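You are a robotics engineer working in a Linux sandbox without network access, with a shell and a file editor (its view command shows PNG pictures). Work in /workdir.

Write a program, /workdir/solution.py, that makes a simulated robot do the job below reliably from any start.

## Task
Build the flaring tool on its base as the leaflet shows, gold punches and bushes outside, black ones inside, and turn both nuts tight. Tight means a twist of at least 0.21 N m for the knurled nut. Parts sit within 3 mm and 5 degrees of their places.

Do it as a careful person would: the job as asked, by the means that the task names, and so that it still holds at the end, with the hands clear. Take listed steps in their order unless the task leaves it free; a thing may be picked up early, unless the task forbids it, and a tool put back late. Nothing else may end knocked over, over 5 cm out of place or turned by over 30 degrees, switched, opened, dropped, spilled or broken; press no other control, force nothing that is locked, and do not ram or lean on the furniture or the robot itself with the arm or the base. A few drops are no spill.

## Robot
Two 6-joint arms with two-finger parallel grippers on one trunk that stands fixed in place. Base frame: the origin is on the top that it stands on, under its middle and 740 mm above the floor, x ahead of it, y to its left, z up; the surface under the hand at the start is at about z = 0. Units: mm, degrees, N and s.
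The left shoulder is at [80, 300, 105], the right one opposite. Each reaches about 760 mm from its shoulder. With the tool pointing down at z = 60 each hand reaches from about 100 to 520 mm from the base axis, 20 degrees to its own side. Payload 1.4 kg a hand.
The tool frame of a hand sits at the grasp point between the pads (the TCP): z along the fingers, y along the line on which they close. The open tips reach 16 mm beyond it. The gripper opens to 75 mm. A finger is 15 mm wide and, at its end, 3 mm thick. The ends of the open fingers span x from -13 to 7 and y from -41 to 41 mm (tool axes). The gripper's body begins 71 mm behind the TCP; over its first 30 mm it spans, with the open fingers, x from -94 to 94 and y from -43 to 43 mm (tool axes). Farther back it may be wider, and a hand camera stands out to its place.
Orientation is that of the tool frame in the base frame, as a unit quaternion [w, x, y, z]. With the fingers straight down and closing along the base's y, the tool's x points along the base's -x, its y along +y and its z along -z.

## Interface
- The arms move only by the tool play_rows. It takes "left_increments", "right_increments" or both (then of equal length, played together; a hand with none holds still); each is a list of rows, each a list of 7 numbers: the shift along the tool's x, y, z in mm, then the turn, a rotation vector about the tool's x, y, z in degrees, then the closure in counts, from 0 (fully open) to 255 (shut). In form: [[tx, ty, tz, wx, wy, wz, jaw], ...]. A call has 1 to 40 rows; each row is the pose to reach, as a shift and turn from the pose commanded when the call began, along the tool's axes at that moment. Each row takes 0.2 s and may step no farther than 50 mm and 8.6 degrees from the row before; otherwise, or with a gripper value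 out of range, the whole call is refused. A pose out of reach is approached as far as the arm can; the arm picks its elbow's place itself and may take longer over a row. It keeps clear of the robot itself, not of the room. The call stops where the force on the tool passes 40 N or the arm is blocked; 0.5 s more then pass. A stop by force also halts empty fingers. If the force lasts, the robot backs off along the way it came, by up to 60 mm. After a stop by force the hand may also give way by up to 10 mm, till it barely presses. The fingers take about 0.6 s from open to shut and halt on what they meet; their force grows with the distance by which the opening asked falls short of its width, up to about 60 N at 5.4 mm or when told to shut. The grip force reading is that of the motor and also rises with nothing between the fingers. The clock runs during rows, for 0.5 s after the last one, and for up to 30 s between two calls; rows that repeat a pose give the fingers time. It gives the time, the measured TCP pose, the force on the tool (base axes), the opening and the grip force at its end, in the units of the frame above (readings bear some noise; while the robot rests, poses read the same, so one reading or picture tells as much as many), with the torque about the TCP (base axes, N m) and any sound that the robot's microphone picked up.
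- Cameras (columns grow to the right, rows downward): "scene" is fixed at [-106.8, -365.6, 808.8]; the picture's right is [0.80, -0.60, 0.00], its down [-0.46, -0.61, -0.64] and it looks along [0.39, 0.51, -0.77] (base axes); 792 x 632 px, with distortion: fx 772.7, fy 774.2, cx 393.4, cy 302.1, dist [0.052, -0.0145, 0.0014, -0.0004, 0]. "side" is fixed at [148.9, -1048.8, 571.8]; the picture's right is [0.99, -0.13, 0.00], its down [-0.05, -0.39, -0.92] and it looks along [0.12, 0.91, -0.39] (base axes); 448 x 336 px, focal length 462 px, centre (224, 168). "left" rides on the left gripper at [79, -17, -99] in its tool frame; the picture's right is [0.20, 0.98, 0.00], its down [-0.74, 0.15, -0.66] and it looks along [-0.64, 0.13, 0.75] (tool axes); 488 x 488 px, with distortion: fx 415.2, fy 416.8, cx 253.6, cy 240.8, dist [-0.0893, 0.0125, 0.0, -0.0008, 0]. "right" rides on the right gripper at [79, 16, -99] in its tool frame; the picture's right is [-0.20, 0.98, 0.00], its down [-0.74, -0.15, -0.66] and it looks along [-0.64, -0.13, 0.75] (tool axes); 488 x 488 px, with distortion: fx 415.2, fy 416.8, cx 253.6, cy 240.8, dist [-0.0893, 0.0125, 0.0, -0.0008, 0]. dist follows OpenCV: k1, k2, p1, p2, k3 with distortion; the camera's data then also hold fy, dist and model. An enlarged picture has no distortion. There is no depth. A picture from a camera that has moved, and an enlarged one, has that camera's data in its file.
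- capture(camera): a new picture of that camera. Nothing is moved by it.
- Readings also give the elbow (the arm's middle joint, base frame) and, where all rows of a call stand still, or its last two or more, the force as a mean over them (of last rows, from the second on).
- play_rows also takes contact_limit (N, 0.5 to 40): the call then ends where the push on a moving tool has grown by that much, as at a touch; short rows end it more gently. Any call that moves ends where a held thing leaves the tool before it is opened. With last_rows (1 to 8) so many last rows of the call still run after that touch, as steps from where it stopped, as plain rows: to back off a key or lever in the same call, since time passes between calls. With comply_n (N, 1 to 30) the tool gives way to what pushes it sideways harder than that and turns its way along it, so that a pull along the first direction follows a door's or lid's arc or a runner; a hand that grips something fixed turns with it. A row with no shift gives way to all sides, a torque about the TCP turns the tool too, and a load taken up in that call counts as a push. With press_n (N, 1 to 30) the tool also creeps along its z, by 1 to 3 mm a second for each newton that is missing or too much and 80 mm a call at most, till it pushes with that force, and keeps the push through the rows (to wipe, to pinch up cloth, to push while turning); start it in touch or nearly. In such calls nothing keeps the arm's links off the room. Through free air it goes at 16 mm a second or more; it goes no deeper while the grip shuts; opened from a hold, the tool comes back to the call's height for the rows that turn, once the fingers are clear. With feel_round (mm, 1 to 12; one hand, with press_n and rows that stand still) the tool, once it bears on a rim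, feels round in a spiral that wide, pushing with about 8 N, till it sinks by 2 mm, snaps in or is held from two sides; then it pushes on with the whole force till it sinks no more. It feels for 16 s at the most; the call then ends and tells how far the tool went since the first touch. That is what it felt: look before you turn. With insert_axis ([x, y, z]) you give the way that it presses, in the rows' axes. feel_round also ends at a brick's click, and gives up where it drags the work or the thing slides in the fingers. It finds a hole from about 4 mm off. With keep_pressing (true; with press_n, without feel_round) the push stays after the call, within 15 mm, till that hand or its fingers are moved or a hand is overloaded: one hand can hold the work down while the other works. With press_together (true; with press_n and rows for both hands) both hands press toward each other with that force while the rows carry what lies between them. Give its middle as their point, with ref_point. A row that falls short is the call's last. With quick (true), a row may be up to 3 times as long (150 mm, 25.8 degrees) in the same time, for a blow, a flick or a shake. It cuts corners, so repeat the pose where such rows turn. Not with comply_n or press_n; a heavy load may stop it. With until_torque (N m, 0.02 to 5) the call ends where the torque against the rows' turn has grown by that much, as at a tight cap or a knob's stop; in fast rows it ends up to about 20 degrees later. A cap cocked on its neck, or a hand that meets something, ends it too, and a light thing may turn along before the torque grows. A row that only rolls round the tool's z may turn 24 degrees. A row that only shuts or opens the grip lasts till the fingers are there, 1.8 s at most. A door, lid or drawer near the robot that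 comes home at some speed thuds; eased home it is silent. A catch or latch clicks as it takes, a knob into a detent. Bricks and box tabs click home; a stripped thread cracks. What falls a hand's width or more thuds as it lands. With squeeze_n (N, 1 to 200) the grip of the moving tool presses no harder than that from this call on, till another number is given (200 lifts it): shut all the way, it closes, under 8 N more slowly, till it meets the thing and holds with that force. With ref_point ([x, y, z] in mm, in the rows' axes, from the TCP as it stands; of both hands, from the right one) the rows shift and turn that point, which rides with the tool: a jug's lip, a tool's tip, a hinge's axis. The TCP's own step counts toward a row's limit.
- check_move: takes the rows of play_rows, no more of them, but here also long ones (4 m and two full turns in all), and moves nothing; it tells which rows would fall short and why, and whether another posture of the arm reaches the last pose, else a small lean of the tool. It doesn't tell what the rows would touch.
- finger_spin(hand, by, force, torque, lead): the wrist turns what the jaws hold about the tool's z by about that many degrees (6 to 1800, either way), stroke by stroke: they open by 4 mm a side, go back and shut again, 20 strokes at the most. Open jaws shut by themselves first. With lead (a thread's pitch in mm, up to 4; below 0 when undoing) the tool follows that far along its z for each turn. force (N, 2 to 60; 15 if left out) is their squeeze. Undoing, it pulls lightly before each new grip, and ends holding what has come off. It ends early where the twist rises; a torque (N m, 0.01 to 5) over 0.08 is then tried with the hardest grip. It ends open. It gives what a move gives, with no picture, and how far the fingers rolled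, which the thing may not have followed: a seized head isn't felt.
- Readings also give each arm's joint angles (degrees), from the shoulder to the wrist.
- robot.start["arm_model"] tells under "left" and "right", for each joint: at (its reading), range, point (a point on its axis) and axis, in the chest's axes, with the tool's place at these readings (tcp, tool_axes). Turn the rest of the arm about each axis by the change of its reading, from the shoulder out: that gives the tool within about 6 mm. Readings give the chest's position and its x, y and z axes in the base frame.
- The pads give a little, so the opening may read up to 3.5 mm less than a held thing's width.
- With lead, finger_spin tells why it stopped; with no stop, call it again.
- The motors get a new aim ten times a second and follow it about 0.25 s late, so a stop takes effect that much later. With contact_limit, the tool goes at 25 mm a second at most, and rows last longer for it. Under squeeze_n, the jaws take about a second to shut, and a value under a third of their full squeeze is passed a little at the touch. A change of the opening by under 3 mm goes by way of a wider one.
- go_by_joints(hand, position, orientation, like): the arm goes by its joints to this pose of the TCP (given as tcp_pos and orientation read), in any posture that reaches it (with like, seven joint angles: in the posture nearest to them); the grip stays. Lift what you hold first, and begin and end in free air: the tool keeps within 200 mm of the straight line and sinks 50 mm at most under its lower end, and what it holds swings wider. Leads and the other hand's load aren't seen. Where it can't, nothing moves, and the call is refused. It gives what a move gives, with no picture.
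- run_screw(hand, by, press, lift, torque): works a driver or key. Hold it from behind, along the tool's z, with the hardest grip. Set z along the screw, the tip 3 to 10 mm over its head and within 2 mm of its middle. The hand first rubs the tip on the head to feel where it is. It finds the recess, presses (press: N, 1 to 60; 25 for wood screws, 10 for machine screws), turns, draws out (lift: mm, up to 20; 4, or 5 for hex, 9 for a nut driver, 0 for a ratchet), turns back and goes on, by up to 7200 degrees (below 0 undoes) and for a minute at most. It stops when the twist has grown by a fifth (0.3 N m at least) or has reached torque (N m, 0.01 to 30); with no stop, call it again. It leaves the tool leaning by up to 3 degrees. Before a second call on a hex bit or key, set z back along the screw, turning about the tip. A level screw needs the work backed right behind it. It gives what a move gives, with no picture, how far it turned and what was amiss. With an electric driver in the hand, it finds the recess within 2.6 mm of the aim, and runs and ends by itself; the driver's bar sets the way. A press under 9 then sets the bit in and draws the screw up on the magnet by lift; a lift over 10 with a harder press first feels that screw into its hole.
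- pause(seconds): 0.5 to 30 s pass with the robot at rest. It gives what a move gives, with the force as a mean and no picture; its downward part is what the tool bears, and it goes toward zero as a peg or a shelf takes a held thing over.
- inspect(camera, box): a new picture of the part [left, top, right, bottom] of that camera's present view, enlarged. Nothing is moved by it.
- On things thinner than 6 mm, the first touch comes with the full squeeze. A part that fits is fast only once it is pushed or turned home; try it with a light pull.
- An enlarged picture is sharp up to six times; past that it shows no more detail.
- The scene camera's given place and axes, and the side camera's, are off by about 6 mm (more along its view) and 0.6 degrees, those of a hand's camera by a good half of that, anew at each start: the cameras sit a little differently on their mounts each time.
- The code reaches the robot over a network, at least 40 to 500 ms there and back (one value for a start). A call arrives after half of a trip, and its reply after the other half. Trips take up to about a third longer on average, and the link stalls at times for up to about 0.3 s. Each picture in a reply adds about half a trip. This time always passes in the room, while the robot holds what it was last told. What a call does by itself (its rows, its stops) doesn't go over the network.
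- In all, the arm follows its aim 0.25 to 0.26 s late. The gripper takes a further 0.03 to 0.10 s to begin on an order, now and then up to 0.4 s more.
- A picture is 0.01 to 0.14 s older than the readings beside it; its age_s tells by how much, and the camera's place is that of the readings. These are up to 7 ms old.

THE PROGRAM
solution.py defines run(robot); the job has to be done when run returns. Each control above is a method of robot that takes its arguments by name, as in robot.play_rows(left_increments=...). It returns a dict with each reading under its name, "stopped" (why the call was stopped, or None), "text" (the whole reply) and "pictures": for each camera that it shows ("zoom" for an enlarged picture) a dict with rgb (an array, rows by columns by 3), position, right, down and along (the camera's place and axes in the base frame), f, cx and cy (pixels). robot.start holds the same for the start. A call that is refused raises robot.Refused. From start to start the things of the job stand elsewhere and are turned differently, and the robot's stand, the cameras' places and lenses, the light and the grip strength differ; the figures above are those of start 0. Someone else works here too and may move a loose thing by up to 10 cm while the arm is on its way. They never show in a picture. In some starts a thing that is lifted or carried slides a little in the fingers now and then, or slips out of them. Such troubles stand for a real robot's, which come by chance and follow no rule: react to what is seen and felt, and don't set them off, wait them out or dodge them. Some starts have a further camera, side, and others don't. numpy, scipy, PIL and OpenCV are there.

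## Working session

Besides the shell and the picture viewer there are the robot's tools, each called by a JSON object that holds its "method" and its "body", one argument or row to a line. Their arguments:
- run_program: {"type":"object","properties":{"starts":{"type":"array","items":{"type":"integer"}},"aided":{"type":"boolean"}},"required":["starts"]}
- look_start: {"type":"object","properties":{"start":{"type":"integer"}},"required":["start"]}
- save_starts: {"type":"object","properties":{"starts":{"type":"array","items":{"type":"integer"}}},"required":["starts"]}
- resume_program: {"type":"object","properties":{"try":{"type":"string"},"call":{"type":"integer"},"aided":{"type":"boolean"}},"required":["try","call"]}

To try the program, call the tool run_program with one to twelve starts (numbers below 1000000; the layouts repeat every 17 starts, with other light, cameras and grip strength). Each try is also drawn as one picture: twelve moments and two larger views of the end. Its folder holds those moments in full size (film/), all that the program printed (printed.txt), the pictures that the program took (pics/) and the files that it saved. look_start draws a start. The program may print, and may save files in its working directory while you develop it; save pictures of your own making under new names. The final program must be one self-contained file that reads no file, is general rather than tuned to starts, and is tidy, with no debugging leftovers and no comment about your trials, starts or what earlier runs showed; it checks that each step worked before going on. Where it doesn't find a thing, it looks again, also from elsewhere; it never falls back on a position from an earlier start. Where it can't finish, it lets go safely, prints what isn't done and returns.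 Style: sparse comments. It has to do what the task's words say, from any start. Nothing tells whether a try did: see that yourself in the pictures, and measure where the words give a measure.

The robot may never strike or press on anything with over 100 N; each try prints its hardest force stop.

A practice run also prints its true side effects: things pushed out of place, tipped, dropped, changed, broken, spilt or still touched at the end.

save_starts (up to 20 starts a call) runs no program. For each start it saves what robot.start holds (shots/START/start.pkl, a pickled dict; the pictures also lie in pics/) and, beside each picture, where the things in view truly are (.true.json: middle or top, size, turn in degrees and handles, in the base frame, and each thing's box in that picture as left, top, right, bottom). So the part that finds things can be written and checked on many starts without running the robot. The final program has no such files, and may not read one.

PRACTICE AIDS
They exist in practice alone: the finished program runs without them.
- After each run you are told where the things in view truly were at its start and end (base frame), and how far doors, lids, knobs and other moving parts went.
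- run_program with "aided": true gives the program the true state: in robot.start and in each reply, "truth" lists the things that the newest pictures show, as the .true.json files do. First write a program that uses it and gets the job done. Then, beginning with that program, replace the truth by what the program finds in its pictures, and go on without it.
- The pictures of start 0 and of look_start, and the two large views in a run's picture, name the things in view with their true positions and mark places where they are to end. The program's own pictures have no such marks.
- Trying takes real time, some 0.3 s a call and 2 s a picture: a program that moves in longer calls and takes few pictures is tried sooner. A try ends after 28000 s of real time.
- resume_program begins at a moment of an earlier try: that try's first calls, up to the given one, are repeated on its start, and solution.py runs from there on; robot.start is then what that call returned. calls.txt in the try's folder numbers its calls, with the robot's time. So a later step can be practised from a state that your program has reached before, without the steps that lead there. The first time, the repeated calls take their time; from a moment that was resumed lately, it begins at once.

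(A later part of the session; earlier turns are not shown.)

```bash
cd /workdir; cat src/k_moves.py; cat src/m_main.py
```

```text
from j_survey import *


# ---------------------------------------------------------------- planning the moves

class Seat:
    """A part's place on the base. At each gate (a height of its underside) it meets something that it must pass."""

    def __init__(self, shape, x, z, gates, drops=(0,)):
        self.shape, self.T, self.gates, self.drops = shape, shift(x, 0, z), np.array(gates) - z, drops
        self.put(None)

    def put(self, thing):
        """For a nut, level is how far down it has run, and zero is what the arm's camera reads too high."""
        self.thing, self.tight, self.level, self.zero = thing, False, self.T[2, 3], None


def assembly_steps():
    def pair(shape, x, *rest):
        return [Seat(shape, s * x, *rest) for s in (-1, 1)]

    def four(shapes, *rest):
        return pair(shapes["black"], INNER, *rest) + pair(shapes["gold"], OUTER, *rest)

    posts = (POST_TOP, 99)
    return [pair(DOWEL, PIN, 6, [22]), [Seat(DIE_PLATE, 0, 22, [46], (0, 4, 8))], four(BUSH, 23, [36], (0, 3, 6)),
            pair(COLLAR, POST, 22, posts, (0, 8, 20)), pair(SPRING, POST, 32, posts, (0, 10)),
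            [Seat(PUNCH_PLATE, 0, 70, posts)], four(PUNCH, 54, [84, 72], (0, 3, 6, 10)),
            [Seat(BACKING_PLATE, 0, 94, posts)], pair(NUT, POST, NUT_START, [POST_TOP])]


NUT_START, NUT_END = 111, 102
PICK_RISE, HOVER, DEAR = 50, 10, 60


def pick_site(bench, arm, thing, G, T):
    room, centre = bench.workspace(arm, thing), Thing(thing.shape, T).centre
    on_base = bench.base.solids()[0].distance(T[:3, 3] * (1, 1, 0)) < 1
    out = centre[:2] - arm.axis[:2]
    return Site(arm, thing.shape, G, T, max(PICK_RISE, on_base * (POST_TOP + HOVER - T[2, 3])), room, 12,
                skews=(0, -10, 10, -20, 20) if lies(thing.shape, T) else (0,),
                screens=[s for s in room if s.distance(centre) < 70], veer=unit(out) * (norm(out) < 135 and not on_base))


def seat_site(bench, arm, thing, G, seat):
    return Site(arm, seat.shape, G, bench.base.T @ seat.T, seat.gates[0] + HOVER, bench.workspace(arm, thing), 8,
                seat.drops, screens=bench.base.solids()[1:])


def spot_site(bench, arm, thing, G, T, drops=(0,)):
    return Site(arm, thing.shape, G, T, PICK_RISE, bench.workspace(arm, thing), 12, drops)


def holds_for(bench, thing):
    """After a setback the costs are shaken, so that another hold gets its turn."""
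    G, cost = holds(thing.shape, thing.T[2, 2] > 0.94)
    return G, cost + bench.rng.uniform(0, 5 * min(bench.setbacks, 4), len(cost))


def plan_direct(bench, thing, seat, need):
    G, cost = holds_for(bench, thing)
    return best_pair([(pick_site(bench, arm, thing, G, thing.T), seat_site(bench, arm, thing, G, seat))
                      for arm in bench.arms], cost, need)


def stable_tilts(thing):
    """How a part can be put on the table, the way nearest to its present one first."""
    tilts = [tilt for tilt in resting_tilts(thing.shape) if tilt < 180][:2] if thing.shape.round else [0]
    return tilts if thing.T[2, 2] > 0.94 else tilts[::-1]


def free_spots(bench, thing, tilt, arms, avoid=()):
    """Poses for a part on bare table within reach of these arms, the handiest first."""
    shape = thing.shape
    stances = turn(2, np.arange(0, 360 if tilt else 1 if shape.round else 180, 30)) @ turn(1, tilt)
    stances = shift(z=-apply(stances, shape.hull)[..., 2].min(1)) @ stances @ shift(z=-shape.grip)
    x, y = grid(np.arange(130, 520, 25), np.arange(-450, 451, 25))
    T = (shift(x, y)[:, None] @ stances).reshape(-1, 4, 4) @ shift(z=shape.grip)
    P = apply(T, shape.spheres[::3, :3])
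    gap = clearance(P, shape.spheres[::3, 3], bench.room(thing) + list(avoid), 70, -np.inf)
    cost = 70 - gap + bench.rng.uniform(0, 25, len(T))
    for arm in arms:
        cost += 0.3 * np.maximum(abs(norm(P.mean(1)[:, :2] - arm.axis[:2], axis=1) - 340) - 40, 0)
    order = np.argsort(cost)
    return T[order[((gap > 22) & bench.on_table(P).all(1))[order]]]


def plan_aside(bench, thing, seat=None, avoid=(), need=CLEAR):
    """A move to bare table; with a seat, to a place from which the part can then be fitted. Gives cost, stop, place."""
    G, cost = holds_for(bench, thing)
    firsts, found = {}, [(np.inf, None, None)]
    for arm in bench.arms:
        site = pick_site(bench, arm, thing, G, thing.T)
        usable = list(itertools.islice((h for h in np.argsort(cost + site.cost.min(1)) if site.best(h, need)), 50))
        if usable:
            firsts[arm] = G[usable], cost[usable], pick_site(bench, arm, thing, G[usable], thing.T)
    H, next_cost = holds(thing.shape)
    seats = {arm: seat_site(bench, arm, thing, H, seat) for arm in bench.arms} if seat else {}
    seats = {arm: site for arm, site in seats.items() if np.isfinite(site.cost).any()}
    tries = [zip(itertools.repeat((a, b)), free_spots(bench, thing, stable_tilts(thing)[0], {a, b}, avoid)[:40])
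             for a in firsts for b in (seats if seat else [a])]
    for count, ((a, b), T) in enumerate(t for turn_of_all in zip(*tries) for t in turn_of_all):
        G, cost, site = firsts[a]
        first, stop = best_pair([(site, spot_site(bench, a, thing, G, T))], cost, need)
        if stop:
            second = best_pair([(pick_site(bench, b, thing, H, T), seats[b])], next_cost, need)[0] if seat else 0
            found.append((first + second, stop, T))
        if count > 8 and min(f[0] for f in found) < 45 + 2 * count:
            break
    return min(found, key=lambda f: f[0])


def plan_fetch(bench, jobs, need):
    """Takes a part to its seat, by way of the table if that is much easier."""
    direct = []
    for thing, seat in jobs:
        direct.append((*plan_direct(bench, thing, seat, need), thing, seat))
        if direct[-1][0] < 25:
            break
    cost, stop, thing, goal = min(direct, key=lambda d: d[0])
    if cost >= DEAR and not (stop and thing.staged):
        for part, seat in sorted(dict(jobs).items(), key=lambda job: job[0].staged):
            both, first, T = plan_aside(bench, part, seat, need=need)
            if both < cost + 25:
                return part, first, T
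    return stop and (thing, stop, goal)


def plan_room(bench, parts):
    """Moves a neighbour of these parts away."""
    gaps = {t: min(norm(t.centre - part.centre) for part in parts) - t.shape.hi[0] for t in bench.loose() if t.staged < 3}
    for thing in sorted((t for t in gaps if gaps[t] < 110), key=lambda t: gaps[t] + 40 * t.staged)[:6]:
        _, stop, T = plan_aside(bench, thing, avoid=solids_of(parts))
        if stop:
            return thing, stop, T
    return None


def plan_step(bench, seats):
    """The next move towards filling one of these seats: the part, the stop where it is picked and its goal."""
    jobs = [(thing, seat) for seat in seats for thing in bench.loose(seat.shape)]
    move = (plan_fetch(bench, jobs, CLEAR) or plan_fetch(bench, jobs, 0) or plan_room(bench, list(dict(jobs)))
            or plan_fetch(bench, jobs, -0.8))
    if not move:
        for part in dict(jobs):
            if part.on is None:
                forget(bench, part)
        raise Trouble("no arm can take the %s" % seats[0].shape.name)
    return move


def awkwardness(bench, T):
    """How badly a base at T suits the arms: one must turn each nut, and the one by the parts block does most."""
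    def strain(r, most):
        return np.maximum(r - most, 0) + np.maximum(200 - r, 0)

    posts = apply(T, [(-POST, 0, 0), (POST, 0, 0)])[..., :2]
    main = bench.nearer(bench.board.centre)
    near, far = (norm(posts - arm.axis[:2], axis=-1) for arm in (main, bench.other(main)))
    return ((2 * np.minimum(strain(near, 320), strain(far, 320)) + 0.4 * strain(near, 400)).sum(-1)
            + 0.4 * np.maximum(far.mean(-1) - 440, 0))


def plan_drag(bench):
    """A pull on a post that brings the base nearer: the stop, the base's poses on the way and what is in the way."""
    base, trail = bench.base, 122
    end, bearing, length = grid((0, 180), np.arange(-110, 111, 10), np.arange(30, 331, 20))
    s = length[:, None] * np.linspace(0, 1, 10)
    swing = bearing[:, None] - 2 * np.degrees(np.arctan(np.tan(np.radians(bearing[:, None] / 2)) * np.exp(-s / trail)))
    hitch = (base.T @ turn(2, end) @ shift(POST))[:, None]
    pulled = hitch @ turn(2, bearing[:, None]) @ shift(s) @ turn(2, -bearing[:, None])
    ways = np.concatenate([pulled @ turn(2, share * swing) for share in (0.6, 1)], 1) @ inv(hitch) @ base.T
    gain = awkwardness(bench, base.T) - awkwardness(bench, ways[:, [9, -1]]).mean(1) - 0.04 * length
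    rim = BASE.spheres[(abs(BASE.spheres[:, :2]) > BASE.hi[:2] - 4).any(1)][::2]

    def gaps(T, solids):
        return clearance(apply(T, rim[:, :3]), rim[:, 3], solids, 50, -np.inf)

    loose = [t for t in bench.loose() if t.T[2, 3] < 20]
    fixed = bench.room(*bench.group(base), *loose)
    options = []
    for k in np.flatnonzero(gain > 15):
        room = gaps(ways[k], fixed)
        if room.min() > min(10, room[0] - 0.5):
            blockers = [t for t in loose
                        if gaps(ways[k], t.solids()).min() < min(20, gaps(base.T[None], t.solids())[0] - 0.5)]
            options.append((gain[k] - 0.6 * (50 - room[-1]) - 15 * len(blockers), k, blockers))
    G, cost = holds(GUIDE)
    G, cost = G[1::4], cost[1::4]
    for worth, k, blockers in sorted(options, key=lambda o: -o[0])[:40]:
        around = {arm: bench.workspace(arm, *bench.group(base), *blockers) for arm in bench.arms}
        pulls = pulled[k] @ inv(hitch[k])
        sites = [Site(arm, GUIDE, G, hitch[k, 0], 75, around[arm] + base.solids()[:1], 16) for arm in bench.arms]
        for site in sites:
            for pull in (pulls[5], pulls[-1], shift(z=75) @ pulls[-1]):
                site.cost += 15 / np.maximum(site.arm.slack(site.arm.solve(pull @ site.tool)), 1e-3)
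        for total, site, hold in sorted(((cost[h] + site.cost[h].min(), site, h) for site in sites for h in range(len(G))),
                                        key=lambda c: c[0]):
            stop = total < DEAR and site.best(hold)
            if worth > 0 and stop and stop.cost < DEAR and all(
                    stop.arm.gaps(stop.arm.solve(shift(z=np.arange(0, 76, 15)) @ pulls[j % 10] @ stop.tool),
                                  around[stop.arm] + Thing(BASE, ways[k, j]).solids(), stop.width).min() > 2
                    for j in (0, 3, 6, 9, 16, 19)):
                return stop, pulls[-1], ways[k], blockers
    return None


def plan_strokes(bench, centre):
    """The arm and the hold that turn a nut farthest in one stroke, where the stroke begins and how long it is."""
    yaws, options = np.arange(720, 0, -5), [(None, None, 0, 0, np.inf)]
    for arm, lean in itertools.product(bench.arms, range(-24, 25, 8)):
        hold = shift(z=11) @ turn(1, lean) @ DOWN @ shift(z=-NUT.grip)
        low, high, above = (arm.solve(shift(*centre[:2], z) @ turn(2, yaws) @ inv(hold))
                            for z in (NUT_END, NUT_START, NUT_START + 18))
        fine = np.minimum(arm.slack(low), arm.slack(high)) > 1.2
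        if fine.any():
            fine[fine] = arm.gaps(low[fine], bench.workspace(arm, *bench.group(bench.base)), NUT.width + 12) > 0
        options += [(arm, hold, yaws[k], 5 * np.cumprod(fine[k + 1:]).sum(), abs(lean))
                    for k in np.flatnonzero(fine & (arm.slack(above) > 1.2))]
    return max(options, key=lambda o: o[3] / (1 + o[4] / 16))[:4]
from l_skills import *


# ---------------------------------------------------------------- the job

def withdraw(bench, arm):
    """Lifts a hand clear and leaves it empty."""
    arm.play([arm.aim] * 3)
    if arm.held and arm.width < 2:
        arm.held.T = arm.pose @ arm.grasp
        bench.things.remove(arm.held)
        bench.hints.append(arm.held.centre * (1, 1, 0))
        arm.held = arm.load = None
    if not arm.held and arm.jaw == 255:
        arm.set_jaws(arm.width + 12, squeeze_n=200)
    arm.rise_clear(bench.airspace(arm), arm.width, 8)
    if arm.held:
        see_held(bench, arm)
        lay_down(bench, arm)


def find_again(bench, view, thing):
    """Checks where the base or the parts block is, and follows it if it has been moved."""
    group = bench.group(thing)
    for search, spin in ((6, 0), (130, 45)):
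        fit = Fit(view, group, (search, search, 1, 0.1, 0.1, 1 + spin), bench.room(*group), reach=4, search=search,
                  tries=spins(UP, spin, 3))
        if fit.support > 0.55:
            if norm(fit.x) > 4:
                bench.relocate(thing, flat(*fit.T[:2, 3], 0, heading(fit.T[:2, 0])))
                look_over(bench, thing)
            return
    look_over(bench, thing, 30)


def recover(bench, seats):
    """Empties the hands and finds out anew where everything is."""
    for arm in bench.arms:
        withdraw(bench, arm)
    if bench.surveyed:
        views = overview(bench)
        for thing in (bench.base, bench.board):
            find_again(bench, views[0], thing)
        for seat in seats:
            if not seat.thing and seat.shape in missing(bench):
                thing = Thing(seat.shape, bench.base.T @ seat.T, bench.base)
                height = see_seated(bench, bench.nearer(thing.centre), thing, False)
                if height is not None and abs(height) < 2:
                    seat.put(thing)
                    bench.things.append(thing)
        if missing(bench) not in ([], [RACK]):
            search(bench, *views)


def carry(bench, thing, stop, goal):
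    log('==', thing.shape.name, stop.arm.name, thing.centre, 'seat' if isinstance(goal, Seat) else goal[:3, 3], round(stop.cost), twist(inv(stop.tool) @ stop.part @ shift(z=thing.shape.grip) @ DOWN))
    if thing.misses > 2 and thing.on is None:
        forget(bench, thing)
        raise Trouble("the %s may not lie as it was seen" % thing.shape.name)
    stop.arm.failures.append(stop.tool)
    thing.misses += 1
    pick(bench, thing, stop)
    stop.arm.failures.pop()
    thing.misses = 0
    if isinstance(goal, Seat):
        fit_in(bench, stop.arm, goal)
    else:
        lay_down(bench, stop.arm, [goal])


def check_plate(bench, thing):
    if thing.shape in PLATES and not look_over(bench, thing):
        forget(bench, thing)
        raise Trouble("the %s is not where it was" % thing.shape.name)


def bring_near(bench):
    """Slides the base to where the arms can work on it, after clearing its way."""
    for _ in range(10):
        plan = awkwardness(bench, bench.base.T) > 45 and plan_drag(bench)
        if not plan:
            return
        stop, pull, ways, blockers = plan
        checkpoint(bench)
        if blockers:
            check_plate(bench, blockers[0])
            _, stop, T = plan_aside(bench, blockers[0], avoid=[Thing(BASE, way).solids()[0] for way in ways[::3]])
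            if not stop:
                raise Trouble("the %s is in the way of the base" % blockers[0].shape.name)
            carry(bench, blockers[0], stop, T)
        else:
            log('== drag', stop.arm.name, pull[:2, 3], twist(bench.base.T), twist(ways[9]), twist(ways[-1]))
            drag(bench, stop, pull, ways[10:])
            log('   now', twist(bench.base.T))


def fill(bench, seats):
    for _ in range(5 * len(seats)):
        empty = [seat for seat in seats if not seat.thing]
        if not empty:
            return
        parts = [thing for seat in empty for thing in bench.loose(seat.shape)]
        if not parts:
            raise Trouble("cannot find the %s" % empty[0].shape.name)
        checkpoint(bench)
        check_plate(bench, parts[0])
        carry(bench, *plan_step(bench, empty))
    if not all(seat.thing for seat in seats):
        raise Trouble("the %s does not get to its place" % seats[0].shape.name)


def persist(bench, job, seats=()):
    """Does a job; after a setback it takes stock and tries again."""
    for bench.setbacks in range(10):
        try:
            if bench.setbacks:
                recover(bench, seats)
            return job()
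        except Exception as trouble:
            print("Setback at %d s: %s" % (max(arm.reply["time_s"] for arm in bench.arms), trouble))
            log('SETBACK', trouble if isinstance(trouble, Trouble) else __import__('traceback').format_exc())
    raise Trouble("too many setbacks")


def leave(bench):
    """Empties the hands and folds the arms away from the tool."""
    actions = [functools.partial(action, bench, arm) for arm in bench.arms for action in (withdraw, Bench.park)]
    if bench.base:
        actions.append(lambda: bench.unveil(apply(bench.base.T, BASE.hull)))
    for action in actions:
        try:
            action()
        except Exception as trouble:
            print("While leaving:", trouble)


def run(robot):
    bench, steps = Bench(robot), assembly_steps()
    bench.steps = steps; bench = resumed(bench); steps = bench.steps
    nuts = steps[-1]

    def finish():
        fill(bench, nuts)
        tighten(bench, nuts)

    try:
        persist(bench, lambda: bench.surveyed or survey(bench))
        persist(bench, lambda: bring_near(bench))
        for seats in steps[:-1]:
            persist(bench, lambda: fill(bench, seats), seats)
        persist(bench, finish, nuts)
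        print("Done: the tool is built and both nuts are tight.")
    except Trouble as trouble:
        undone = [seat.shape.name for seats in steps for seat in seats if not seat.thing]
        print("Not done (%s). Not fitted: %s. Nuts not tight: %d."
              % (trouble, ", ".join(undone) or "none", sum(not seat.tight for seat in nuts)))
    finally:
        leave(bench)
```

```bash
cd /workdir; cat src/l_skills.py
```

```text
from k_moves import *


# ---------------------------------------------------------------- picking and placing

DITHERS = [(0, 0), (1.3, 0), (-1.3, 0), (0, 1.2), (0, -1.2), (2.6, 0), (-2.6, 0)]
PITCH = np.array([0.0, 1.0, 0.0])


def see_held(bench, arm):
    """Measures how the part sits between the fingers; tells whether it has shifted much."""
    thing, before = arm.held, arm.grasp
    if arm.width < 2:
        raise Trouble("the %s has slipped out" % thing.shape.name)
    thing.T = arm.pose @ arm.grasp
    view = arm.look_at(thing)
    thing.T, view.mask, fits = view.tool @ arm.grasp, 0 * view.mask, []
    for spread, search, most in (((1.5, 0.3, 0.8, 0.7, 2, 0.7), 5, 3), ((6, 0.4, 4, 1, 8, 1), 18, 30)):
        fits.append(Fit(view, [thing], spread, arm.hand_solids(view.tool) + bench.room(), view.tool[:3, :3], 1.5, search,
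                        spins(PITCH, most, 3)))
        if fits[0].support > 0.68:
            break
    fit = fits[-1] if fits[-1].support > fits[0].support + 0.08 else fits[0]
    if fit.support > 0.45:
        thing.T, arm.grasp = fit.T, inv(view.tool) @ fit.T
    arm.load = np.c_[apply(arm.grasp, thing.shape.spheres[:, :3]), thing.shape.spheres[:, 3]]
    return norm(apply(arm.grasp, thing.shape.hull) - apply(before, thing.shape.hull), axis=1).max() > 4


def see_base(bench, arm, search=0.0, but=None):
    """How the base seems moved, seen from where the arm is."""
    group = [t for t in bench.group(bench.base) if t is not but]
    others = bench.room(*group) + (arm.held.solids() if arm.held else [])
    return Fit(arm.look(), group, (3, 3, 1, 0.3, 0.3, 1), others, reach=3, search=search, keep=2)


def check_colour(bench, view, thing):
    for family in (BUSH, PUNCH):
        if thing.shape in family.values():
            share = {s: colour_share(view, Thing(s, thing.T), bench.room(thing)) for s in family.values()}
            log('  colour', thing.shape.name, [round(v, 2) for v in share.values()])
            if max(share.values()) > share[thing.shape] + 0.3:
                thing.shape = max(share, key=share.get)
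                raise Trouble("this is a %s" % thing.shape.name)


def go_above(bench, stop):
    bench.park(bench.other(stop.arm))
    bench.go(stop.arm, stop.arm.solve(stop.lift @ stop.tool), 3, None if stop.arm.held else stop.width)


def close_on(arm, shape, width, **options):
    arm.set_jaws(0, **options)
    arm.play([arm.aim] * 2)
    log('  grip', arm.width)
    if abs(arm.width - shape.width + 1.5) > 3.5:
        arm.set_jaws(width, squeeze_n=200)
        raise Trouble("the jaws did not close on the %s" % shape.name)


def confirm(bench, view, fit):
    """Whether a doubtful fit of a turned part is right; the part may have tumbled instead."""
    thing = fit.things[0]
    others = bench.room(thing)
    freer = Fit(view, [Thing(thing.shape, fit.T)], (4, 4, 5, 1, 1, 1), others, reach=1.5)
    tumbled = fit_tumbled(view, thing, others)
    if tumbled.support > max(0.6, fit.support + 0.15, freer.support + 0.1):
        height = height_above(thing.shape, tumbled.T, supports_among(bench.things))
        sight = thing.centre - view.eye
        thing.T = shift(*sight / -sight[2] * height * (abs(height) < 8)) @ tumbled.T
        raise Trouble("the %s has tumbled" % thing.shape.name)
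    return fit.support > 0.45 or (fit.support > 0.35 and freer.support > 0.65)


def pick(bench, thing, stop):
    arm, shape, tool, trim = stop.arm, thing.shape, stop.tool, np.zeros(6)
    go_above(bench, stop)
    spread = (5, 5, 0.7, 0.7, 0.7, 4) if shape.round else (1.5, 1.5, 1.5, 0.4, 0.4, 0.6)
    for first, search in ((True, 12 if shape.round else 5), (False, 4)):
        view = bench.tinted(arm.look_at(thing, search + 8), arm.name, False)
        fit = Fit(view, [thing], spread, bench.room(thing), search=search, tries=spins(UP, 12 * lies(shape, thing.T), 4))
        if fit.support > 0.55 or (confirm(bench, view, fit) if first and shape.round else fit.support > 0.45):
            thing.T, tool = fit.T, fit.move @ tool
        elif first or (fit.support < 0.2 and fit.count > 80):
            forget(bench, thing)
            raise Trouble("the %s is not where it was" % shape.name)
        if first:
            check_colour(bench, view, thing)
            stopped = arm.slide(shift(z=22) @ tool, 14)
        else:
            stopped = (arm.slide(shift(z=5) @ tool, 5, contact_limit=16)
                       or arm.creep(shift(z=np.array([3, 1.5, 0])) @ tool, trim, contact_limit=16))
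        if arm.pose[2, 3] > tool[2, 3] + (3 if stopped else 40 if first else 7):
            raise Trouble("the fingers met something beside the %s" % shape.name)
    log('  crept', twist(inv(tool) @ arm.pose), trim)
    arm.settle(tool, trim, 0.8, 3)
    log('  at', twist(inv(tool) @ arm.pose))
    if arm.pose[2, 3] > tool[2, 3] + 1.2:
        arm.slide(shift(z=0.5) @ arm.pose, 3)
    close_on(arm, shape, stop.width)
    slip = inv(arm.pose) @ tool
    arm.held, arm.grasp = thing, shift(slip[0, 3], 0, slip[2, 3]) @ inv(stop.tool) @ stop.part
    thing.on, arm.load = arm, None
    free = shift(z=STRAIGHT) @ arm.pose
    if arm.follow([*arm.line(free), *arm.line(stop.lift @ arm.pose, free)], 10, 0):
        raise Trouble("the %s did not come up" % shape.name)
    see_held(bench, arm)


def stop_at(site):
    return site.best(0) or site.best(0, -0.9)


def let_go(bench, arm, stop, T, on=None):
    thing = arm.held
    arm.set_jaws(stop.width)
    arm.play([arm.aim] * 2)
    thing.T, thing.on, arm.held, arm.load = T, on, None, None
    arm.slide(shift(z=max(30, stop.rise - stop.drop)) @ arm.pose, 12)


def find_spot(bench, arm, wanted, avoid):
    """Where to put the held part; at worst it is set down as it is held, to settle by itself."""
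    thing = arm.held
    spots = (T for tilt in stable_tilts(thing) + [angle(arm.grasp[:3, 2], -UP)]
             for T in free_spots(bench, thing, tilt, [arm], avoid)[:100])
    for T in itertools.chain(wanted, spots):
        stop = stop_at(spot_site(bench, arm, thing, arm.grasp[None], T, (0, 4)))
        if stop:
            return stop
    raise Trouble("no place to lay down the %s" % thing.shape.name)


def lay_down(bench, arm, wanted=()):
    """Sets the held part on bare table, at the wanted place if that can be done."""
    thing, taken = arm.held, []
    for _ in range(4):
        stop = find_spot(bench, arm, () if taken else wanted, taken)
        go_above(bench, stop)
        see_held(bench, arm)
        tool = shift(z=stop.drop) @ stop.part @ inv(arm.grasp)
        if not arm.slide(shift(z=8) @ tool, 5, contact_limit=16):
            arm.slide(shift(z=-1.5) @ tool, 3, contact_limit=10)
        if arm.width < 2:
            raise Trouble("the %s has slipped out" % thing.shape.name)
        if arm.pose[2, 3] < tool[2, 3] + 6:
            break
        arm.slide(shift(z=stop.rise) @ tool, 10)
        taken.append(rod(stop.part[:3, 3], stop.part[:3, 3] + UP, 50))
    else:
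        raise Trouble("the %s meets something wherever it is put" % thing.shape.name)
    let_go(bench, arm, stop, shift(*((arm.pose @ arm.grasp)[:2, 3] - stop.part[:2, 3])) @ stop.part)
    thing.staged += 1
    if thing.shape.round:
        fit = Fit(arm.look_at(thing, 30), [thing], (8, 8, 0.7, 0.7, 0.7, 12), bench.room(thing), search=20,
                  tries=spins(UP, 32 * lies(thing.shape, thing.T), 4))
        if fit.support < 0.45:
            forget(bench, thing)
            raise Trouble("the %s did not stay where it was put" % thing.shape.name)
        thing.T = fit.T


def insert(bench, arm, seat, stop):
    """Lowers the held part through its gates, with a fresh look at the base before each; tells whether it got home."""
    def tool(level):
        return shift(*aside) @ move @ shift(z=level) @ stop.part @ inv(arm.grasp)

    def height():
        return (arm.pose @ arm.grasp)[2, 3] - (move @ stop.part)[2, 3]

    def look(search, before):
        arm.held.T = arm.pose @ arm.grasp
        fit = see_base(bench, arm, search)
        if fit.count < 25:
            return before
        if fit.support < 0.4:
            raise Trouble("the base is not where it was")
        return fit.move

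    def push(goal):
        """The joints' friction may pass for a touch, so one stop does not end it."""
        for _ in range(3):
            levels = np.linspace(height(), goal, int(abs(height() - goal) / 3) + 2)[1:]
            stopped = arm.play(list(arm.as_read(arm.solve(tool(levels))) + trim), contact_limit=18)
            log('  push', round(goal, 1), round(height(), 1), (arm.pose - tool(goal))[:2, 3], arm.reply[arm.name + '_contact_force'])
            if not stopped or height() < goal + 3.5:
                break

    def peck(gate, dither):
        """A slanting hand gives way forward under a push, so a punch is aimed a little short."""
        x, y = unit(arm.pose[:2, 1])
        aside[:] = np.dot(dither, [(y, -x), (x, y)]) - 1.3 * arm.pose[:2, 2] * (seat.shape in PUNCH.values())
        if height() < gate + 2:
            arm.play([arm.as_read(arm.solve(tool(gate + 5))) + trim] * 2)
        arm.creep(tool(gate + np.array([3, 2, 1])), trim, contact_limit=16)
        log('  at gate', gate, dither, round(height() - gate, 1), (arm.pose - tool(gate))[:2, 3], trim)
        push(max(gate - 10, stop.drop - 1.5))
        return height() < max(gate - 4.5, stop.drop + 2)

    trim, aside, move = np.zeros(6), np.zeros(2), look(10, np.eye(4))
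    for gate in seat.gates:
        arm.creep(tool(gate + np.array([7, 4.5] if height() > gate + 7 else [4.5])), trim, contact_limit=16)
        move = look(6, move)
        if not any(peck(gate, dither) for dither in DITHERS):
            return False
    push(stop.drop - 1.5)
    if norm(apply(move, bench.base.centre) - bench.base.centre) > 2.5:
        T = move @ bench.base.T
        bench.relocate(bench.base, flat(*T[:2, 3], 0, heading(T[:2, 0])))
    return True


def see_seated(bench, arm, thing, here):
    """How far above its place on the base a part is seen, or None; the first look may be from where the hand is."""
    sights, seen = [], None
    for look in range(3):
        if look or not here:
            sights.append(bench.look_from(arm, thing.centre, (200, 240, 280), lambda s: 3 * abs(angle(s, UP) - 50) + sum(
                2 * np.maximum(60 - angle(s, earlier), 0) for earlier in sights if earlier is not None)))
        base = see_base(bench, arm, 8, but=thing)
        fit = Fit(base.view, [Thing(thing.shape, base.move @ thing.T)], (0.3, 0.3, 8, 0.5, 0.5, 0.5),
                  [s.moved(base.move) for s in solids_of(base.things)], reach=2, search=20)
        if fit.support > 0.5 and fit.covariance[2, 2] < 1 and norm(fit.x[:2]) < 1.5 and fit.x[2] > -3.5:
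            seen = fit.x[2]
            if abs(seen) < 2:
                break
    return seen


def fit_in(bench, arm, seat):
    thing, name = arm.held, seat.shape.name
    for _ in range(4):
        stop = stop_at(seat_site(bench, arm, thing, arm.grasp[None], seat))
        if stop is None:
            raise Trouble("the %s cannot be fitted as it is held" % name)
        log('  place', stop.cost, stop.drop, arm.solve(stop.tool))
        go_above(bench, stop)
        if not see_held(bench, arm):
            if insert(bench, arm, seat, stop):
                break
            arm.failures.append(stop.tool)
            arm.slide(shift(z=(shift(z=stop.rise) @ stop.tool)[2, 3] - arm.pose[2, 3]) @ arm.pose, 6)
    else:
        raise Trouble("the %s does not go in" % name)
    let_go(bench, arm, stop, bench.base.T @ seat.T, bench.base)
    height = see_seated(bench, arm, thing, True)
    if height is None:
        forget(bench, thing)
        raise Trouble("the %s is not in its place" % name)
    if height > 2.5:
        thing.T, thing.on = shift(z=height) @ thing.T, None
        raise Trouble("the %s has not gone home" % name)
    seat.put(thing)


def drag(bench, stop, pull, way):
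    """Slides the base over the table by one of its posts."""
    arm = stop.arm
    go_above(bench, stop)
    fit = see_base(bench, arm, 12)
    tool = fit.move @ stop.tool
    if fit.support < 0.45 or arm.slide(tool, 5, contact_limit=16):
        raise Trouble("the base is not where it was")
    close_on(arm, GUIDE, stop.width, squeeze_n=25)
    arm.slide(pull @ arm.pose, 7)
    log('  dragged', (arm.pose - pull @ tool)[:3, 3], arm.reply[arm.name + '_contact_force'])
    share = norm((arm.pose - tool)[:2, 3]) / norm(pull[:2, 3])
    bench.relocate(bench.base, way[round(min(share, 1) * (len(way) - 1))])
    arm.set_jaws(stop.width + 10, squeeze_n=200)
    arm.slide(shift(z=stop.rise) @ arm.pose, 10)
    if not look_over(bench, bench.base, 30):
        raise Trouble("the base is not where it was drawn to")


TWIST, LEAD = 0.45, 1.5


def see_nut(bench, arm, seat, search):
    nut = seat.thing
    view = arm.look_at(nut, search + 6)
    view.mask[:] = 0
    fit = Fit(view, [nut], (search / 3, search / 3, 2, 0.3, 0.3, 0.1), arm.hand_solids(view.tool) + bench.room(nut),
              search=search)
    if fit.support < 0.4:
        if seat.level > NUT_START - 1.5:
            seat.put(None)
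            forget(bench, nut)
        raise Trouble("the nut is not where it was")
    nut.T = shift(*fit.T[:3, 3])
    if seat.zero is None:
        seat.zero = nut.T[2, 3] - NUT_START
    seat.level = nut.T[2, 3] - seat.zero
    return seat.level


def turn_nut(bench, seat, floor):
    """Turns a nut down to a height, or until two strokes running end against its twist; gives the angle turned."""
    def grip(a=0.0):
        return shift(*nut.T[:2, 3], nut.T[2, 3] - 0.5) @ turn(2, yaw - a) @ inv(hold)

    def arc(start, end, lead):
        return arm.solve(np.array([shift(z=-lead * a / 360) @ grip(a)
                                   for a in np.linspace(start, end, int(abs(end - start) / 4) + 2)[1:]]))

    nut, seat.tight = seat.thing, False
    arm, hold, yaw, span = plan_strokes(bench, nut.centre)
    if span < 30:
        raise Trouble("no arm can turn this nut")
    bench.park(bench.other(arm))
    stops, total, history = 0, 0, []
    bench.go(arm, arm.solve(shift(z=18) @ grip()), 3, NUT.width + 12)
    while not seat.tight:
        z = see_nut(bench, arm, seat, 6 if history else 14)
        low = z < NUT_END + 2
        stalled = stops > 4 or any(total - then > 700 and above - z < 1.2 for then, above in history)
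        history.append((total, z))
        if z < floor + 0.25 or (stalled and low):
            seat.tight = stalled
            break
        if stalled:
            if z > NUT_START - 1.5:
                nut.on = None
                seat.put(None)
            raise Trouble("the nut does not run down")
        if len(history) == 1:
            arm.slide(shift(z=15) @ grip(), 4)
        arm.slide(grip(), 4)
        arm.settle(grip(), np.zeros(6), 1.0, 2)
        close_on(arm, NUT, NUT.width + 12)
        stopped = arm.follow(arc(0, min(span, (z - floor) * 360 / LEAD + 20), LEAD), hold=0,
                             degrees=2.5 if stops else 4 if low else 7.6, until_torque=TWIST)
        turned = (yaw - heading((arm.pose @ hold)[:2, 0]) + 30) % 360 - 30
        log('  stroke', nut.T[:3, 3], round(turned), stopped and stopped[:60])
        stops = stops + 1 if stopped and turned < 40 else int(bool(stopped))
        total, seat.tight = total + turned, low and stops > 1
        arm.set_jaws(NUT.width + 12)
        arm.follow(arc(turned, 0, 0), hold=2)
    arm.slide(shift(z=25) @ grip(), 8)
    return total


def tighten(bench, seats):
    """The backing plate rocks on the punches, so the nuts go down in turns until neither turns any more."""
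    for seat, other in [seats, seats[::-1]] * 7:
        checkpoint(bench)
        floor = -np.inf if other.tight else min(other.level - 1.2, NUT_END + 1.5)
        if turn_nut(bench, seat, floor) > 90:
            other.tight = False
        log('  nuts', [(round(s.level, 1), s.zero and round(s.zero, 1), s.tight) for s in seats])
        if seat.tight and other.tight:
            return
    raise Trouble("the nuts do not get tight")
```

```bash
cd /workdir; cat src/d_arm.py src/e_paths.py
```

```text
from c_vision import *


# ---------------------------------------------------------------- the arms

JOINT_LO, JOINT_HI = np.array([-100, -70, 18, -86, -80, -116]), np.array([100, 110, 165, 86.5, 80, 116])
SHOULDER, UPPER_ARM, FOREARM, CRANK, WRIST, TOOL = 20.1, 263.7, 252.1, 13.73, 73.4, (44.0, 0.0, 166.3)
TIP, FULL_OPEN = 16.0, 75.0
TIPS = np.array([0, 0, TIP])
# Sections of a finger: z, least x, thickness.
FINGER = np.array([(16, -5, 2.8), (6, -14.5, 4.8), (-10, -29, 7.6), (-25, -43, 14), (-42, -63, 21),
                   (-51, -93, 26), (-62, -93, 26)])
FINGER_FRONT = 5.5


def finger_spheres():
    rows = []
    for z in (15.6, 12, 6, 0, -8, -16, -25, -34, -42, -51, -60):
        back, thick = (np.interp(-z, -FINGER[:, 0], FINGER[:, k]) for k in (1, 2))
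        margin = 0.4 + (15.6 - z) * 0.05
        for x in np.linspace(back, FINGER_FRONT, int((FINGER_FRONT - back) / (4 + margin * 2)) + 2):
            rows += [(x, y, z, margin) for y in np.linspace(margin * 0.8, thick, 2 + int(thick / 13))]
    return np.array(rows)


def body_spheres(side):
    rows = [(x, y, -73, 14) for x in np.linspace(-83, -3, 8) for y in np.linspace(-34, 34, 7)]
    rows += [(-44, 0, z, 36) for z in (-105, -130)] + [(-44, y, -166, 42) for y in (-15, 15)]
    rows += [(87, -18 * side, -107, 21)] + [(x, -0.2 * x * side, -120, 14) for x in (0, 20, 40, 60, 75)]
    return np.array(rows, float)


FINGER_SPHERES = finger_spheres()
LINK_SPHERES = {1: [(0, 0, z, 52) for z in (60, 130, 200, 264)],
                2: [(-60, 0, z, 50) for z in (30, 90, 150, 200, 245)] + [(0, 0, 0, 52)],
                3: [(0, 0, 30, 42), (-45, 0, 73, 42), (45, 0, 73, 42)]}


class Trouble(Exception):
    """A step that did not work and may be tried again."""


def chain(q):
    """The frames of the links and of the tool, seen from the arm's own base."""
    q = np.moveaxis(np.asarray(q, float), -1, 0)
    crank = np.radians(CRANK)
    L = [turn(2, q[0]) @ shift(x=SHOULDER)]
    L.append(L[0] @ turn(1, q[1]))
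    L.append(L[1] @ shift(z=UPPER_ARM) @ turn(1, q[2]))
    L.append(L[2] @ shift(-FOREARM * np.sin(crank), 0, FOREARM * np.cos(crank)) @ turn(1, q[3]))
    L.append(L[3] @ shift(z=WRIST) @ turn(0, q[4]))
    return L + [L[4] @ turn(2, q[5]) @ shift(*TOOL)]


def unchain(T):
    W = T[..., :3, 3] - T[..., :3, :3] @ TOOL
    yaw = heading(W)
    R = turn(2, -yaw) @ T
    pitch = np.arctan2(R[..., 0, 2], R[..., 2, 2]) % (2 * np.pi)
    r = np.hypot(W[..., 0], W[..., 1]) - SHOULDER - WRIST * np.sin(pitch)
    z = W[..., 2] - WRIST * np.cos(pitch)
    bent = np.arccos(np.clip((r * r + z * z - UPPER_ARM ** 2 - FOREARM ** 2) / (2 * UPPER_ARM * FOREARM), -1, 1))
    q1 = np.degrees(np.arctan2(r, z) - np.arctan2(FOREARM * np.sin(bent), UPPER_ARM + FOREARM * np.cos(bent)))
    q2 = np.degrees(bent) + CRANK
    return np.stack([yaw, q1, q2, np.degrees(pitch) - q1 - q2, -np.degrees(np.arcsin(R[..., 1, 2].clip(-1, 1))),
                     np.degrees(np.arctan2(R[..., 1, 0], R[..., 1, 1]))], -1)


def paced(path, step, degrees):
    """Rows through waypoints in joint space, easing in and out."""
    def between(t):
        return np.stack([np.interp(t, np.arange(len(path)), q) for q in path.T], -1)

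    at = np.linspace(0, len(path) - 1, 1 + max(60, 3 * len(path)))
    T = chain(between(at))[-1]
    d = twist(inv(T[:-1]) @ T[1:])
    rows = np.r_[0, np.cumsum(np.maximum(norm(d[:, :3], axis=1) / step, norm(d[:, 3:], axis=1) / degrees) + 1e-9)]
    n = int(rows[-1] + 0.95) + 1
    pace = np.minimum(1, 0.55 * np.minimum(np.arange(1, n + 1), np.arange(n, 0, -1)))
    return list(between(np.interp(np.cumsum(pace) / pace.sum() * rows[-1], rows, at)))


def jaw_counts(width):
    return int(round(255 * (1 - np.clip(width / FULL_OPEN, 0, 1))))


class Arm:
    """Joint angles and poses are true ones, but for aim and read, which are as the motors count them.

    errors: six joint offsets, four sags, shift and turn of the camera, tilt and shift of the base.
    failures: poses of the tool at which a step went wrong.
    """

    def __init__(self, robot, name):
        self.robot, self.name, self.side = robot, name, 1 if name == "left" else -1
        self.axis = np.array([60.0, 300.0 * self.side, 105.0])
        self.jaw, self.held, self.grasp, self.load, self.failures = 0, None, None, None, []
        self.take(robot.start)
        self.lose_track()
        picture = robot.start["pictures"][name]
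        self.lens = np.array([picture["f"], picture["cx"], picture["cy"], len(picture["rgb"])])
        self.given_mount = inv(shift(*self.axis) @ chain(self.read)[-1]) @ camera_pose(picture)
        self.errors = np.zeros(21)
        self.body = body_spheres(self.side)
        self.rest = np.array([42.0 * self.side, -35, 115, 76, 0, 0])

    def take(self, reply):
        self.reply = reply
        R = Rotation.from_quat(np.roll(reply[self.name + "_orientation"], -1)).as_matrix()
        self.read = unchain(frame(R, reply[self.name + "_tcp_pos"] - self.axis))

    @property
    def width(self):
        return self.reply[self.name + "_width"]

    @property
    def mount(self):
        about_tips = shift(z=TIP) @ from_twist(np.r_[0, 0, 0, self.errors[13:16]]) @ shift(z=-TIP)
        return about_tips @ shift(*self.errors[10:13]) @ self.given_mount

    @property
    def stand(self):
        return from_twist(np.r_[self.axis + self.errors[18:], self.errors[16:18], 0])

    @property
    def q(self):
        return self.read + self.bend(self.read)

    @property
    def pose(self):
        return self.links(self.q)[-1]

    def links(self, q):
        stand = self.stand
        return [stand @ T for T in chain(q)]

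    def solve(self, T):
        return unchain(inv(self.stand) @ T)

    def slack(self, q):
        """Degrees left to the nearest joint limit."""
        q = q - self.errors[:6] - np.r_[0, self.errors[6:10], 0] * (0, 8, 4, 0, 0, 0)
        return np.minimum(q - JOINT_LO, JOINT_HI - q).min(-1)

    def gravity(self, q):
        L = chain(q)
        at = [T[..., :3, 3] for T in L]
        masses = [(1.4, (at[1] + at[2]) / 2), (1.0, (at[2] + at[3]) / 2), (0.8, (at[3] + at[4]) / 2),
                  (0.8, at[4] + 70 * L[5][..., :3, 2])]
        return np.stack([sum(m * (np.cross(p - at[j], -0.00981 * UP) * L[j][..., :3, int(j < 4)]).sum(-1)
                             for m, p in masses[j - 1:]) for j in range(1, 5)], -1)

    def bend(self, q):
        """True less read joint angles: an offset and a sag under the arm's weight."""
        out = np.zeros(np.shape(q)) + self.errors[:6]
        out[..., 1:5] += self.errors[6:10] * self.gravity(q)
        return out

    def as_read(self, q):
        return q - self.bend(q - self.bend(q))

    def hand_spheres(self, width):
        half = np.concatenate([FINGER_SPHERES + (0, w / 2, 0, 0) for w in np.atleast_1d(width)])
        return np.concatenate([half, half * (1, -1, 1, 1), self.body])

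    def hand_hulls(self, T):
        hulls = [apply(T, grid((-94, 8), (-46, 46), (-68, -85)).T)]
        for sign, (a, b) in itertools.product((-1, 1), zip(FINGER, FINGER[1:])):
            hulls.append(apply(T, [(x, sign * (self.width / 2 + y), z) for z, back, thick in (a, b)
                                   for x in (back, FINGER_FRONT) for y in (0, thick)]))
        return hulls

    def hand_solids(self, T):
        parts = [box((-94, -46, -85), (8, 46, -62))]
        for sign, (a, b) in itertools.product((-1, 1), zip(FINGER, FINGER[1:])):
            near, far = sorted((sign * self.width / 2, sign * (self.width / 2 + b[2])))
            parts.append(box((b[1], near, b[0]), (FINGER_FRONT, far, a[0])))
        return [s.moved(T) for s in parts]

    def solids(self, margin=0.0, parked=False):
        L = self.links(self.rest if parked else self.q)
        at = [T[:3, 3] for T in L]
        knee = apply(L[2], (-60, 0, 0))
        parts = [rod(self.axis * (1, 1, 0), self.axis + 40 * UP, 58), rod(at[1], apply(L[1], (0, 0, 310)), 52),
                 rod(knee - 40 * L[2][:3, 2], at[3] + 35 * L[2][:3, 2], 52),
                 box((-88, -45, -35), (88, 45, 110)).moved(L[3]),
                 box((-96, -66, -170), (10, 66, -20)).moved(L[5]), box((-45, -50, -25), (9, 50, 17)).moved(L[5]),
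                 box((0, -34, -130), (104, 34, -90)).moved(L[5])]
        return [Solid(s.T, s.half + margin, s.rounded) for s in parts]

    def gaps(self, q, solids, width, load=None, brush=0.0, deepest=-1.0):
        """Clearance of the arm and its load at each row of joint angles; the fingertips may brush the table."""
        L = self.links(q)
        S = self.hand_spheres(width) if load is None else np.concatenate([self.hand_spheres(width), load])
        P = [apply(L[5], S[:, :3])] + [apply(L[k], np.array(v)[:, :3]) for k, v in LINK_SPHERES.items()]
        radii = np.concatenate([S[:, 3]] + [np.array(v)[:, 3] for v in LINK_SPHERES.values()])
        gap = clearance(np.concatenate(P, 1), radii, solids, floor=-brush * (radii < 1.7), deepest=deepest)
        return np.minimum(gap, self.own_gaps(q, S))

    def own_gaps(self, q, spheres):
        """Clearance between spheres in the tool frame and the upper arm."""
        gap, folded = np.full(q.shape[:-1], np.inf), q[..., 2] > 110
        L = chain(q[folded] - self.errors[:6])
        own = apply(inv(L[1]) @ L[5], spheres[:, :3])
        own[..., 2] -= own[..., 2].clip(-60, UPPER_ARM)
        gap[folded] = (norm(own, axis=2) - spheres[:, 3]).min(1) - 57
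        return gap

    def play(self, aims, **options):
        """Sends rows; returns why the arm stopped, if it did."""
        for first in range(0, len(aims), 40):
            part = np.array(aims[first:first + 40])
            rows = twist(inv(chain(self.aim)[-1]) @ chain(part)[-1]).round(3).tolist()
            self.take(self.robot.play_rows(**{self.name + "_increments": [r + [self.jaw] for r in rows]}, **options))
            stopped = self.reply["stopped"] or ("out of reach" in self.reply["text"] and "out of reach")
            if stopped:
                self.aim = self.stopped_at(np.concatenate([[self.aim], part]), stopped)
                return stopped
            self.aim = part[-1]
        return None

    def stopped_at(self, aims, why):
        """A stop at a touch leaves the command on the rows' line; any other leaves it near the reading."""
        q = np.concatenate([np.linspace(a, b, 12) for a, b in zip(aims, aims[1:])])
        miss = norm(apply(chain(q)[-1], TIPS[None])[:, 0] - apply(chain(self.read)[-1], TIPS), axis=1)
        if "contact" in why and miss.min() < 6:
            self.doubt[:3, :3] += 0.5 * np.eye(3)
            return q[miss.argmin()]
        self.lose_track()
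        return self.aim

    def lose_track(self):
        self.aim, self.doubt = self.read, np.diag([9.0] * 3 + [0.6] * 3)
        self.doubt_at = chain(self.aim)[-1][:3, 3]

    def resync(self):
        """After a free move: weighs the reading against the pose that is believed to be commanded."""
        A, R = chain(self.aim)[-1], chain(self.read)[-1]
        lever = np.eye(6)
        lever[:3, 3:] = np.radians(np.cross(np.eye(3), A[:3, 3] - self.doubt_at)).T
        about = shift(*A[:3, 3])
        miss = twist(inv(about) @ R @ inv(A) @ about)
        doubt = lever @ self.doubt @ lever.T + np.diag([0.01 + 20 * (norm(miss[:3]) > 8)] * 3 + [0.0005] * 3)
        gain = doubt @ inv(doubt + np.diag([3.0] * 3 + [0.25] * 3))
        self.aim = unchain(about @ from_twist(gain @ miss) @ inv(about) @ A)
        self.doubt, self.doubt_at = doubt - gain @ doubt, A[:3, 3]

    def follow(self, path, step=44.0, hold=1, degrees=7.6, **options):
        aims = paced(np.concatenate([[self.aim], self.as_read(np.array(path))]), step, degrees)
        return self.play(aims + aims[-1:] * hold, **options)

    def cruise(self, way, solids, hold):
        """Goes from corner to corner of a route, the slower the nearer it passes something."""
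        aims = [self.aim]
        for a, b in zip(way, way[1:]):
            speed = np.interp(self.gaps(np.linspace(a, b, 60), solids, self.width, self.load), (2, 11), (0.25, 1))
            aims += paced(np.array([aims[-1], self.as_read(b)]), 44 * speed, 7.6 * speed)
            aims += aims[-1:]
        return self.play(aims[1:] + aims[-1:] * (hold - 1))

    def creep(self, poses, trim, **options):
        """Steps through free air, adding to trim what the joints fall short by."""
        for goal in self.as_read(self.solve(poses)):
            stopped = self.play([goal + trim], **options)
            if stopped:
                return stopped
            trim[:] = np.clip(trim + 0.6 * np.clip(goal - self.read, -0.6, 0.6), -1.5, 1.5)

    def line(self, T, start=None):
        start = self.pose if start is None else start
        d = twist(inv(start) @ T)
        n = int(max(norm(d[:3]) / 10, norm(d[3:]) / 4)) + 1
        return self.solve(np.array([start @ from_twist(d * (k + 1) / n) for k in range(n)]))

    def slide(self, T, step=12.0, **options):
        return self.follow(self.line(T), step, 0, **options)

    def rise_clear(self, solids, width, need):
        """Goes up until it is clear of these solids with the jaws at one or several widths."""
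        for way in (UP, UP + 0.7 * unit((self.pose[:3, 3] - self.axis) * (1, 1, 0))):
            ups = shift(*np.outer(way, np.arange(0, 120, 8))) @ self.pose
            ups = ups[:max(1, np.cumprod(self.slack(self.solve(ups)) > 0).sum())]
            gaps = self.gaps(self.solve(ups), solids, width, self.load)
            k = (gaps.clip(0, need) + 0.01 * np.arange(len(ups)) * (gaps.max() < need)).argmax()
            if k == 0 or self.slide(ups[k], 8) != "out of reach":
                break

    def settle(self, T, trim, within, tries):
        """Nudges the fingertips to a pose; the joints stick, so each nudge adds what is still missing."""
        goal = self.as_read(self.solve(T))
        for _ in range(tries):
            miss = norm((apply(self.pose, TIPS) - apply(T, TIPS)) * (1, 1, 0.6))
            if miss < within:
                break
            if miss > 8 or abs(goal + trim - self.aim).max() > 3:
                self.slide(T, 5)
            else:
                trim = np.clip(trim + 0.6 * (goal - self.read), -1.1, 1.1)
                self.play([goal + trim] * 2)

    def set_jaws(self, width, **options):
        self.jaw = jaw_counts(width)
        return self.play([self.aim], **options)

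    def look(self, box=None):
        if box is None:
            picture = self.robot.capture(camera=self.name)["pictures"][self.name]
        else:
            picture = self.robot.inspect(camera=self.name, box=[int(v) for v in box])["pictures"]["zoom"]
        return self.view_of(picture)

    def look_at(self, thing, margin=12.0):
        """A picture that is enlarged as far as the thing allows."""
        camera = self.pose @ self.mount
        P = apply(inv(camera) @ thing.T, thing.shape.hull)
        uv = P[:, :2] / np.maximum(P[:, 2:], 20) * self.lens[0] + self.lens[1:3]
        side = max(np.ptp(uv, axis=0).max() + 2 * margin * self.lens[0] / norm(P.mean(0)), 170)
        if side > 0.75 * self.lens[3]:
            return self.look()
        corner = np.clip((uv.min(0) + uv.max(0) - side) / 2, 0, self.lens[3] - side)
        return self.look(np.r_[corner, corner + side])

    def view_of(self, picture):
        self.read = unchain(shift(*-self.axis) @ camera_pose(picture) @ inv(self.given_mount))
        view = View(picture)
        view.arm, view.read = self, self.read
        self.repose(view)
        view.mask = cv2.dilate(view.paint(self.hand_hulls(view.tool)), np.ones((3, 3)),
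                               iterations=int(1 + view.f[0] / 200))
        return view

    def repose(self, view):
        view.tool = self.links(view.read + self.bend(view.read))[-1]
        view.T = view.tool @ self.mount
from d_arm import *


# ---------------------------------------------------------------- free moves and viewpoints

JOINT_WEIGHT = np.array([1.0, 1.0, 0.8, 0.6, 0.6, 0.5])
# The layer over the table in which parts may lie that have not been seen.
BLANKET = box((30, -900, 0), (900, 900, 42))


def travel(a, b):
    return norm((a - b) * JOINT_WEIGHT, axis=-1)


def exits(arm, q, detours):
    """Short ways out of a pose: up, folded in, and some at random."""
    def raised(by):
        up = arm.solve(shift(z=by) @ arm.links(q)[-1])
        return up if arm.slack(up) > 0 else np.clip(up, JOINT_LO + arm.errors[:6], JOINT_HI + arm.errors[:6] - 2)

    tucked, swung = np.array([q[0], -15, 100, 75, q[4], q[5]]), q - (0, 14 * (q[1] > 0), 0, 0, 0, 0)
    jitter = np.random.default_rng(0).normal((0, -10, 0, 0, 0, 0), (12, 12, 12, 12, 20, 30), (detours, 6))
    vias = [[], [raised(35)], [raised(80)], [raised(130)], [swung], [raised(60), tucked], [swung, tucked]]
    return [[q, *via] for via in vias + list(np.clip(q + jitter, JOINT_LO + 6, JOINT_HI - 6)[:, None])]


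def route(arm, start, goal, groups):
    """Waypoints in joint space that keep clear of each group of solids, the more so the farther from both ends."""
    ends = np.array([start, goal])
    zones = [(solids, arm.gaps(ends, solids, arm.width, arm.load, deepest=-99)) for solids in groups]

    def is_free(a, b):
        q = np.linspace(a, b, int(travel(a, b) / 1.2) + 2)
        growth = 0.12 * norm(arm.links(q)[-1][:, None, :3, 3] - arm.links(ends)[-1][:, :3, 3], axis=2) - 0.8
        for k, (solids, gaps) in itertools.product(range(min(5, len(q))), zones):
            need = np.minimum((gaps + growth[k::5]).min(1), room)
            if (arm.gaps(q[k::5], solids, arm.width, arm.load, deepest=need.min()) < need).any():
                return False
        return True

    for room, detours in ((11, 0), (7, 40), (3, 80), (0, 200)):
        if is_free(start, goal):
            return ends
        leave, enter = ([way for way in exits(arm, q, detours) if all(map(is_free, way, way[1:]))] for q in ends)
        pairs = sorted(itertools.product(leave, enter), key=lambda p: travel(p[0][-1], p[1][-1]) + sum(
            travel(a, b) for way in p for a, b in zip(way, way[1:])))
        for out, back in pairs[:50] + pairs[50::len(pairs) // 100 + 1]:
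            if is_free(out[-1], back[-1]):
                return np.array(out + back[::-1])
    raise Trouble("no free path for the %s arm" % arm.name)


def viewpoints(arm, point, distances):
    """Joint angles that show a point above the fingers, and the slant of each line of sight."""
    yaw, pitch, lean, far = grid(np.arange(0, 360, 15), (-30, -15, 0, 15, 30), (-30, -15, 0, 15, 30), distances)
    T = turn(2, yaw) @ DOWN @ turn(1, pitch) @ turn(0, lean)
    at = arm.mount[:3, 3] + far[:, None] * (arm.mount[:3, :3] @ unit(np.array([0, -0.2, 1])))
    T[:, :3, 3] = point - (T[:, :3, :3] @ at[..., None])[..., 0]
    q = arm.solve(T)
    ok = arm.slack(q) > 2
    eyes = (T[ok] @ arm.mount)[:, :3, 3]
    return q[ok], eyes, angle(eyes - point, UP)


def first_free(arm, q, cost, solids, width, need=9.0, load=None):
    order = np.argsort(cost)
    order = order[np.isfinite(cost[order])]
    for part in np.array_split(order, len(order) // 60 + 1) if len(order) else ():
        free = part[arm.gaps(q[part], solids, width, load) >= need]
        if len(free):
            return free[0]
    return None
```

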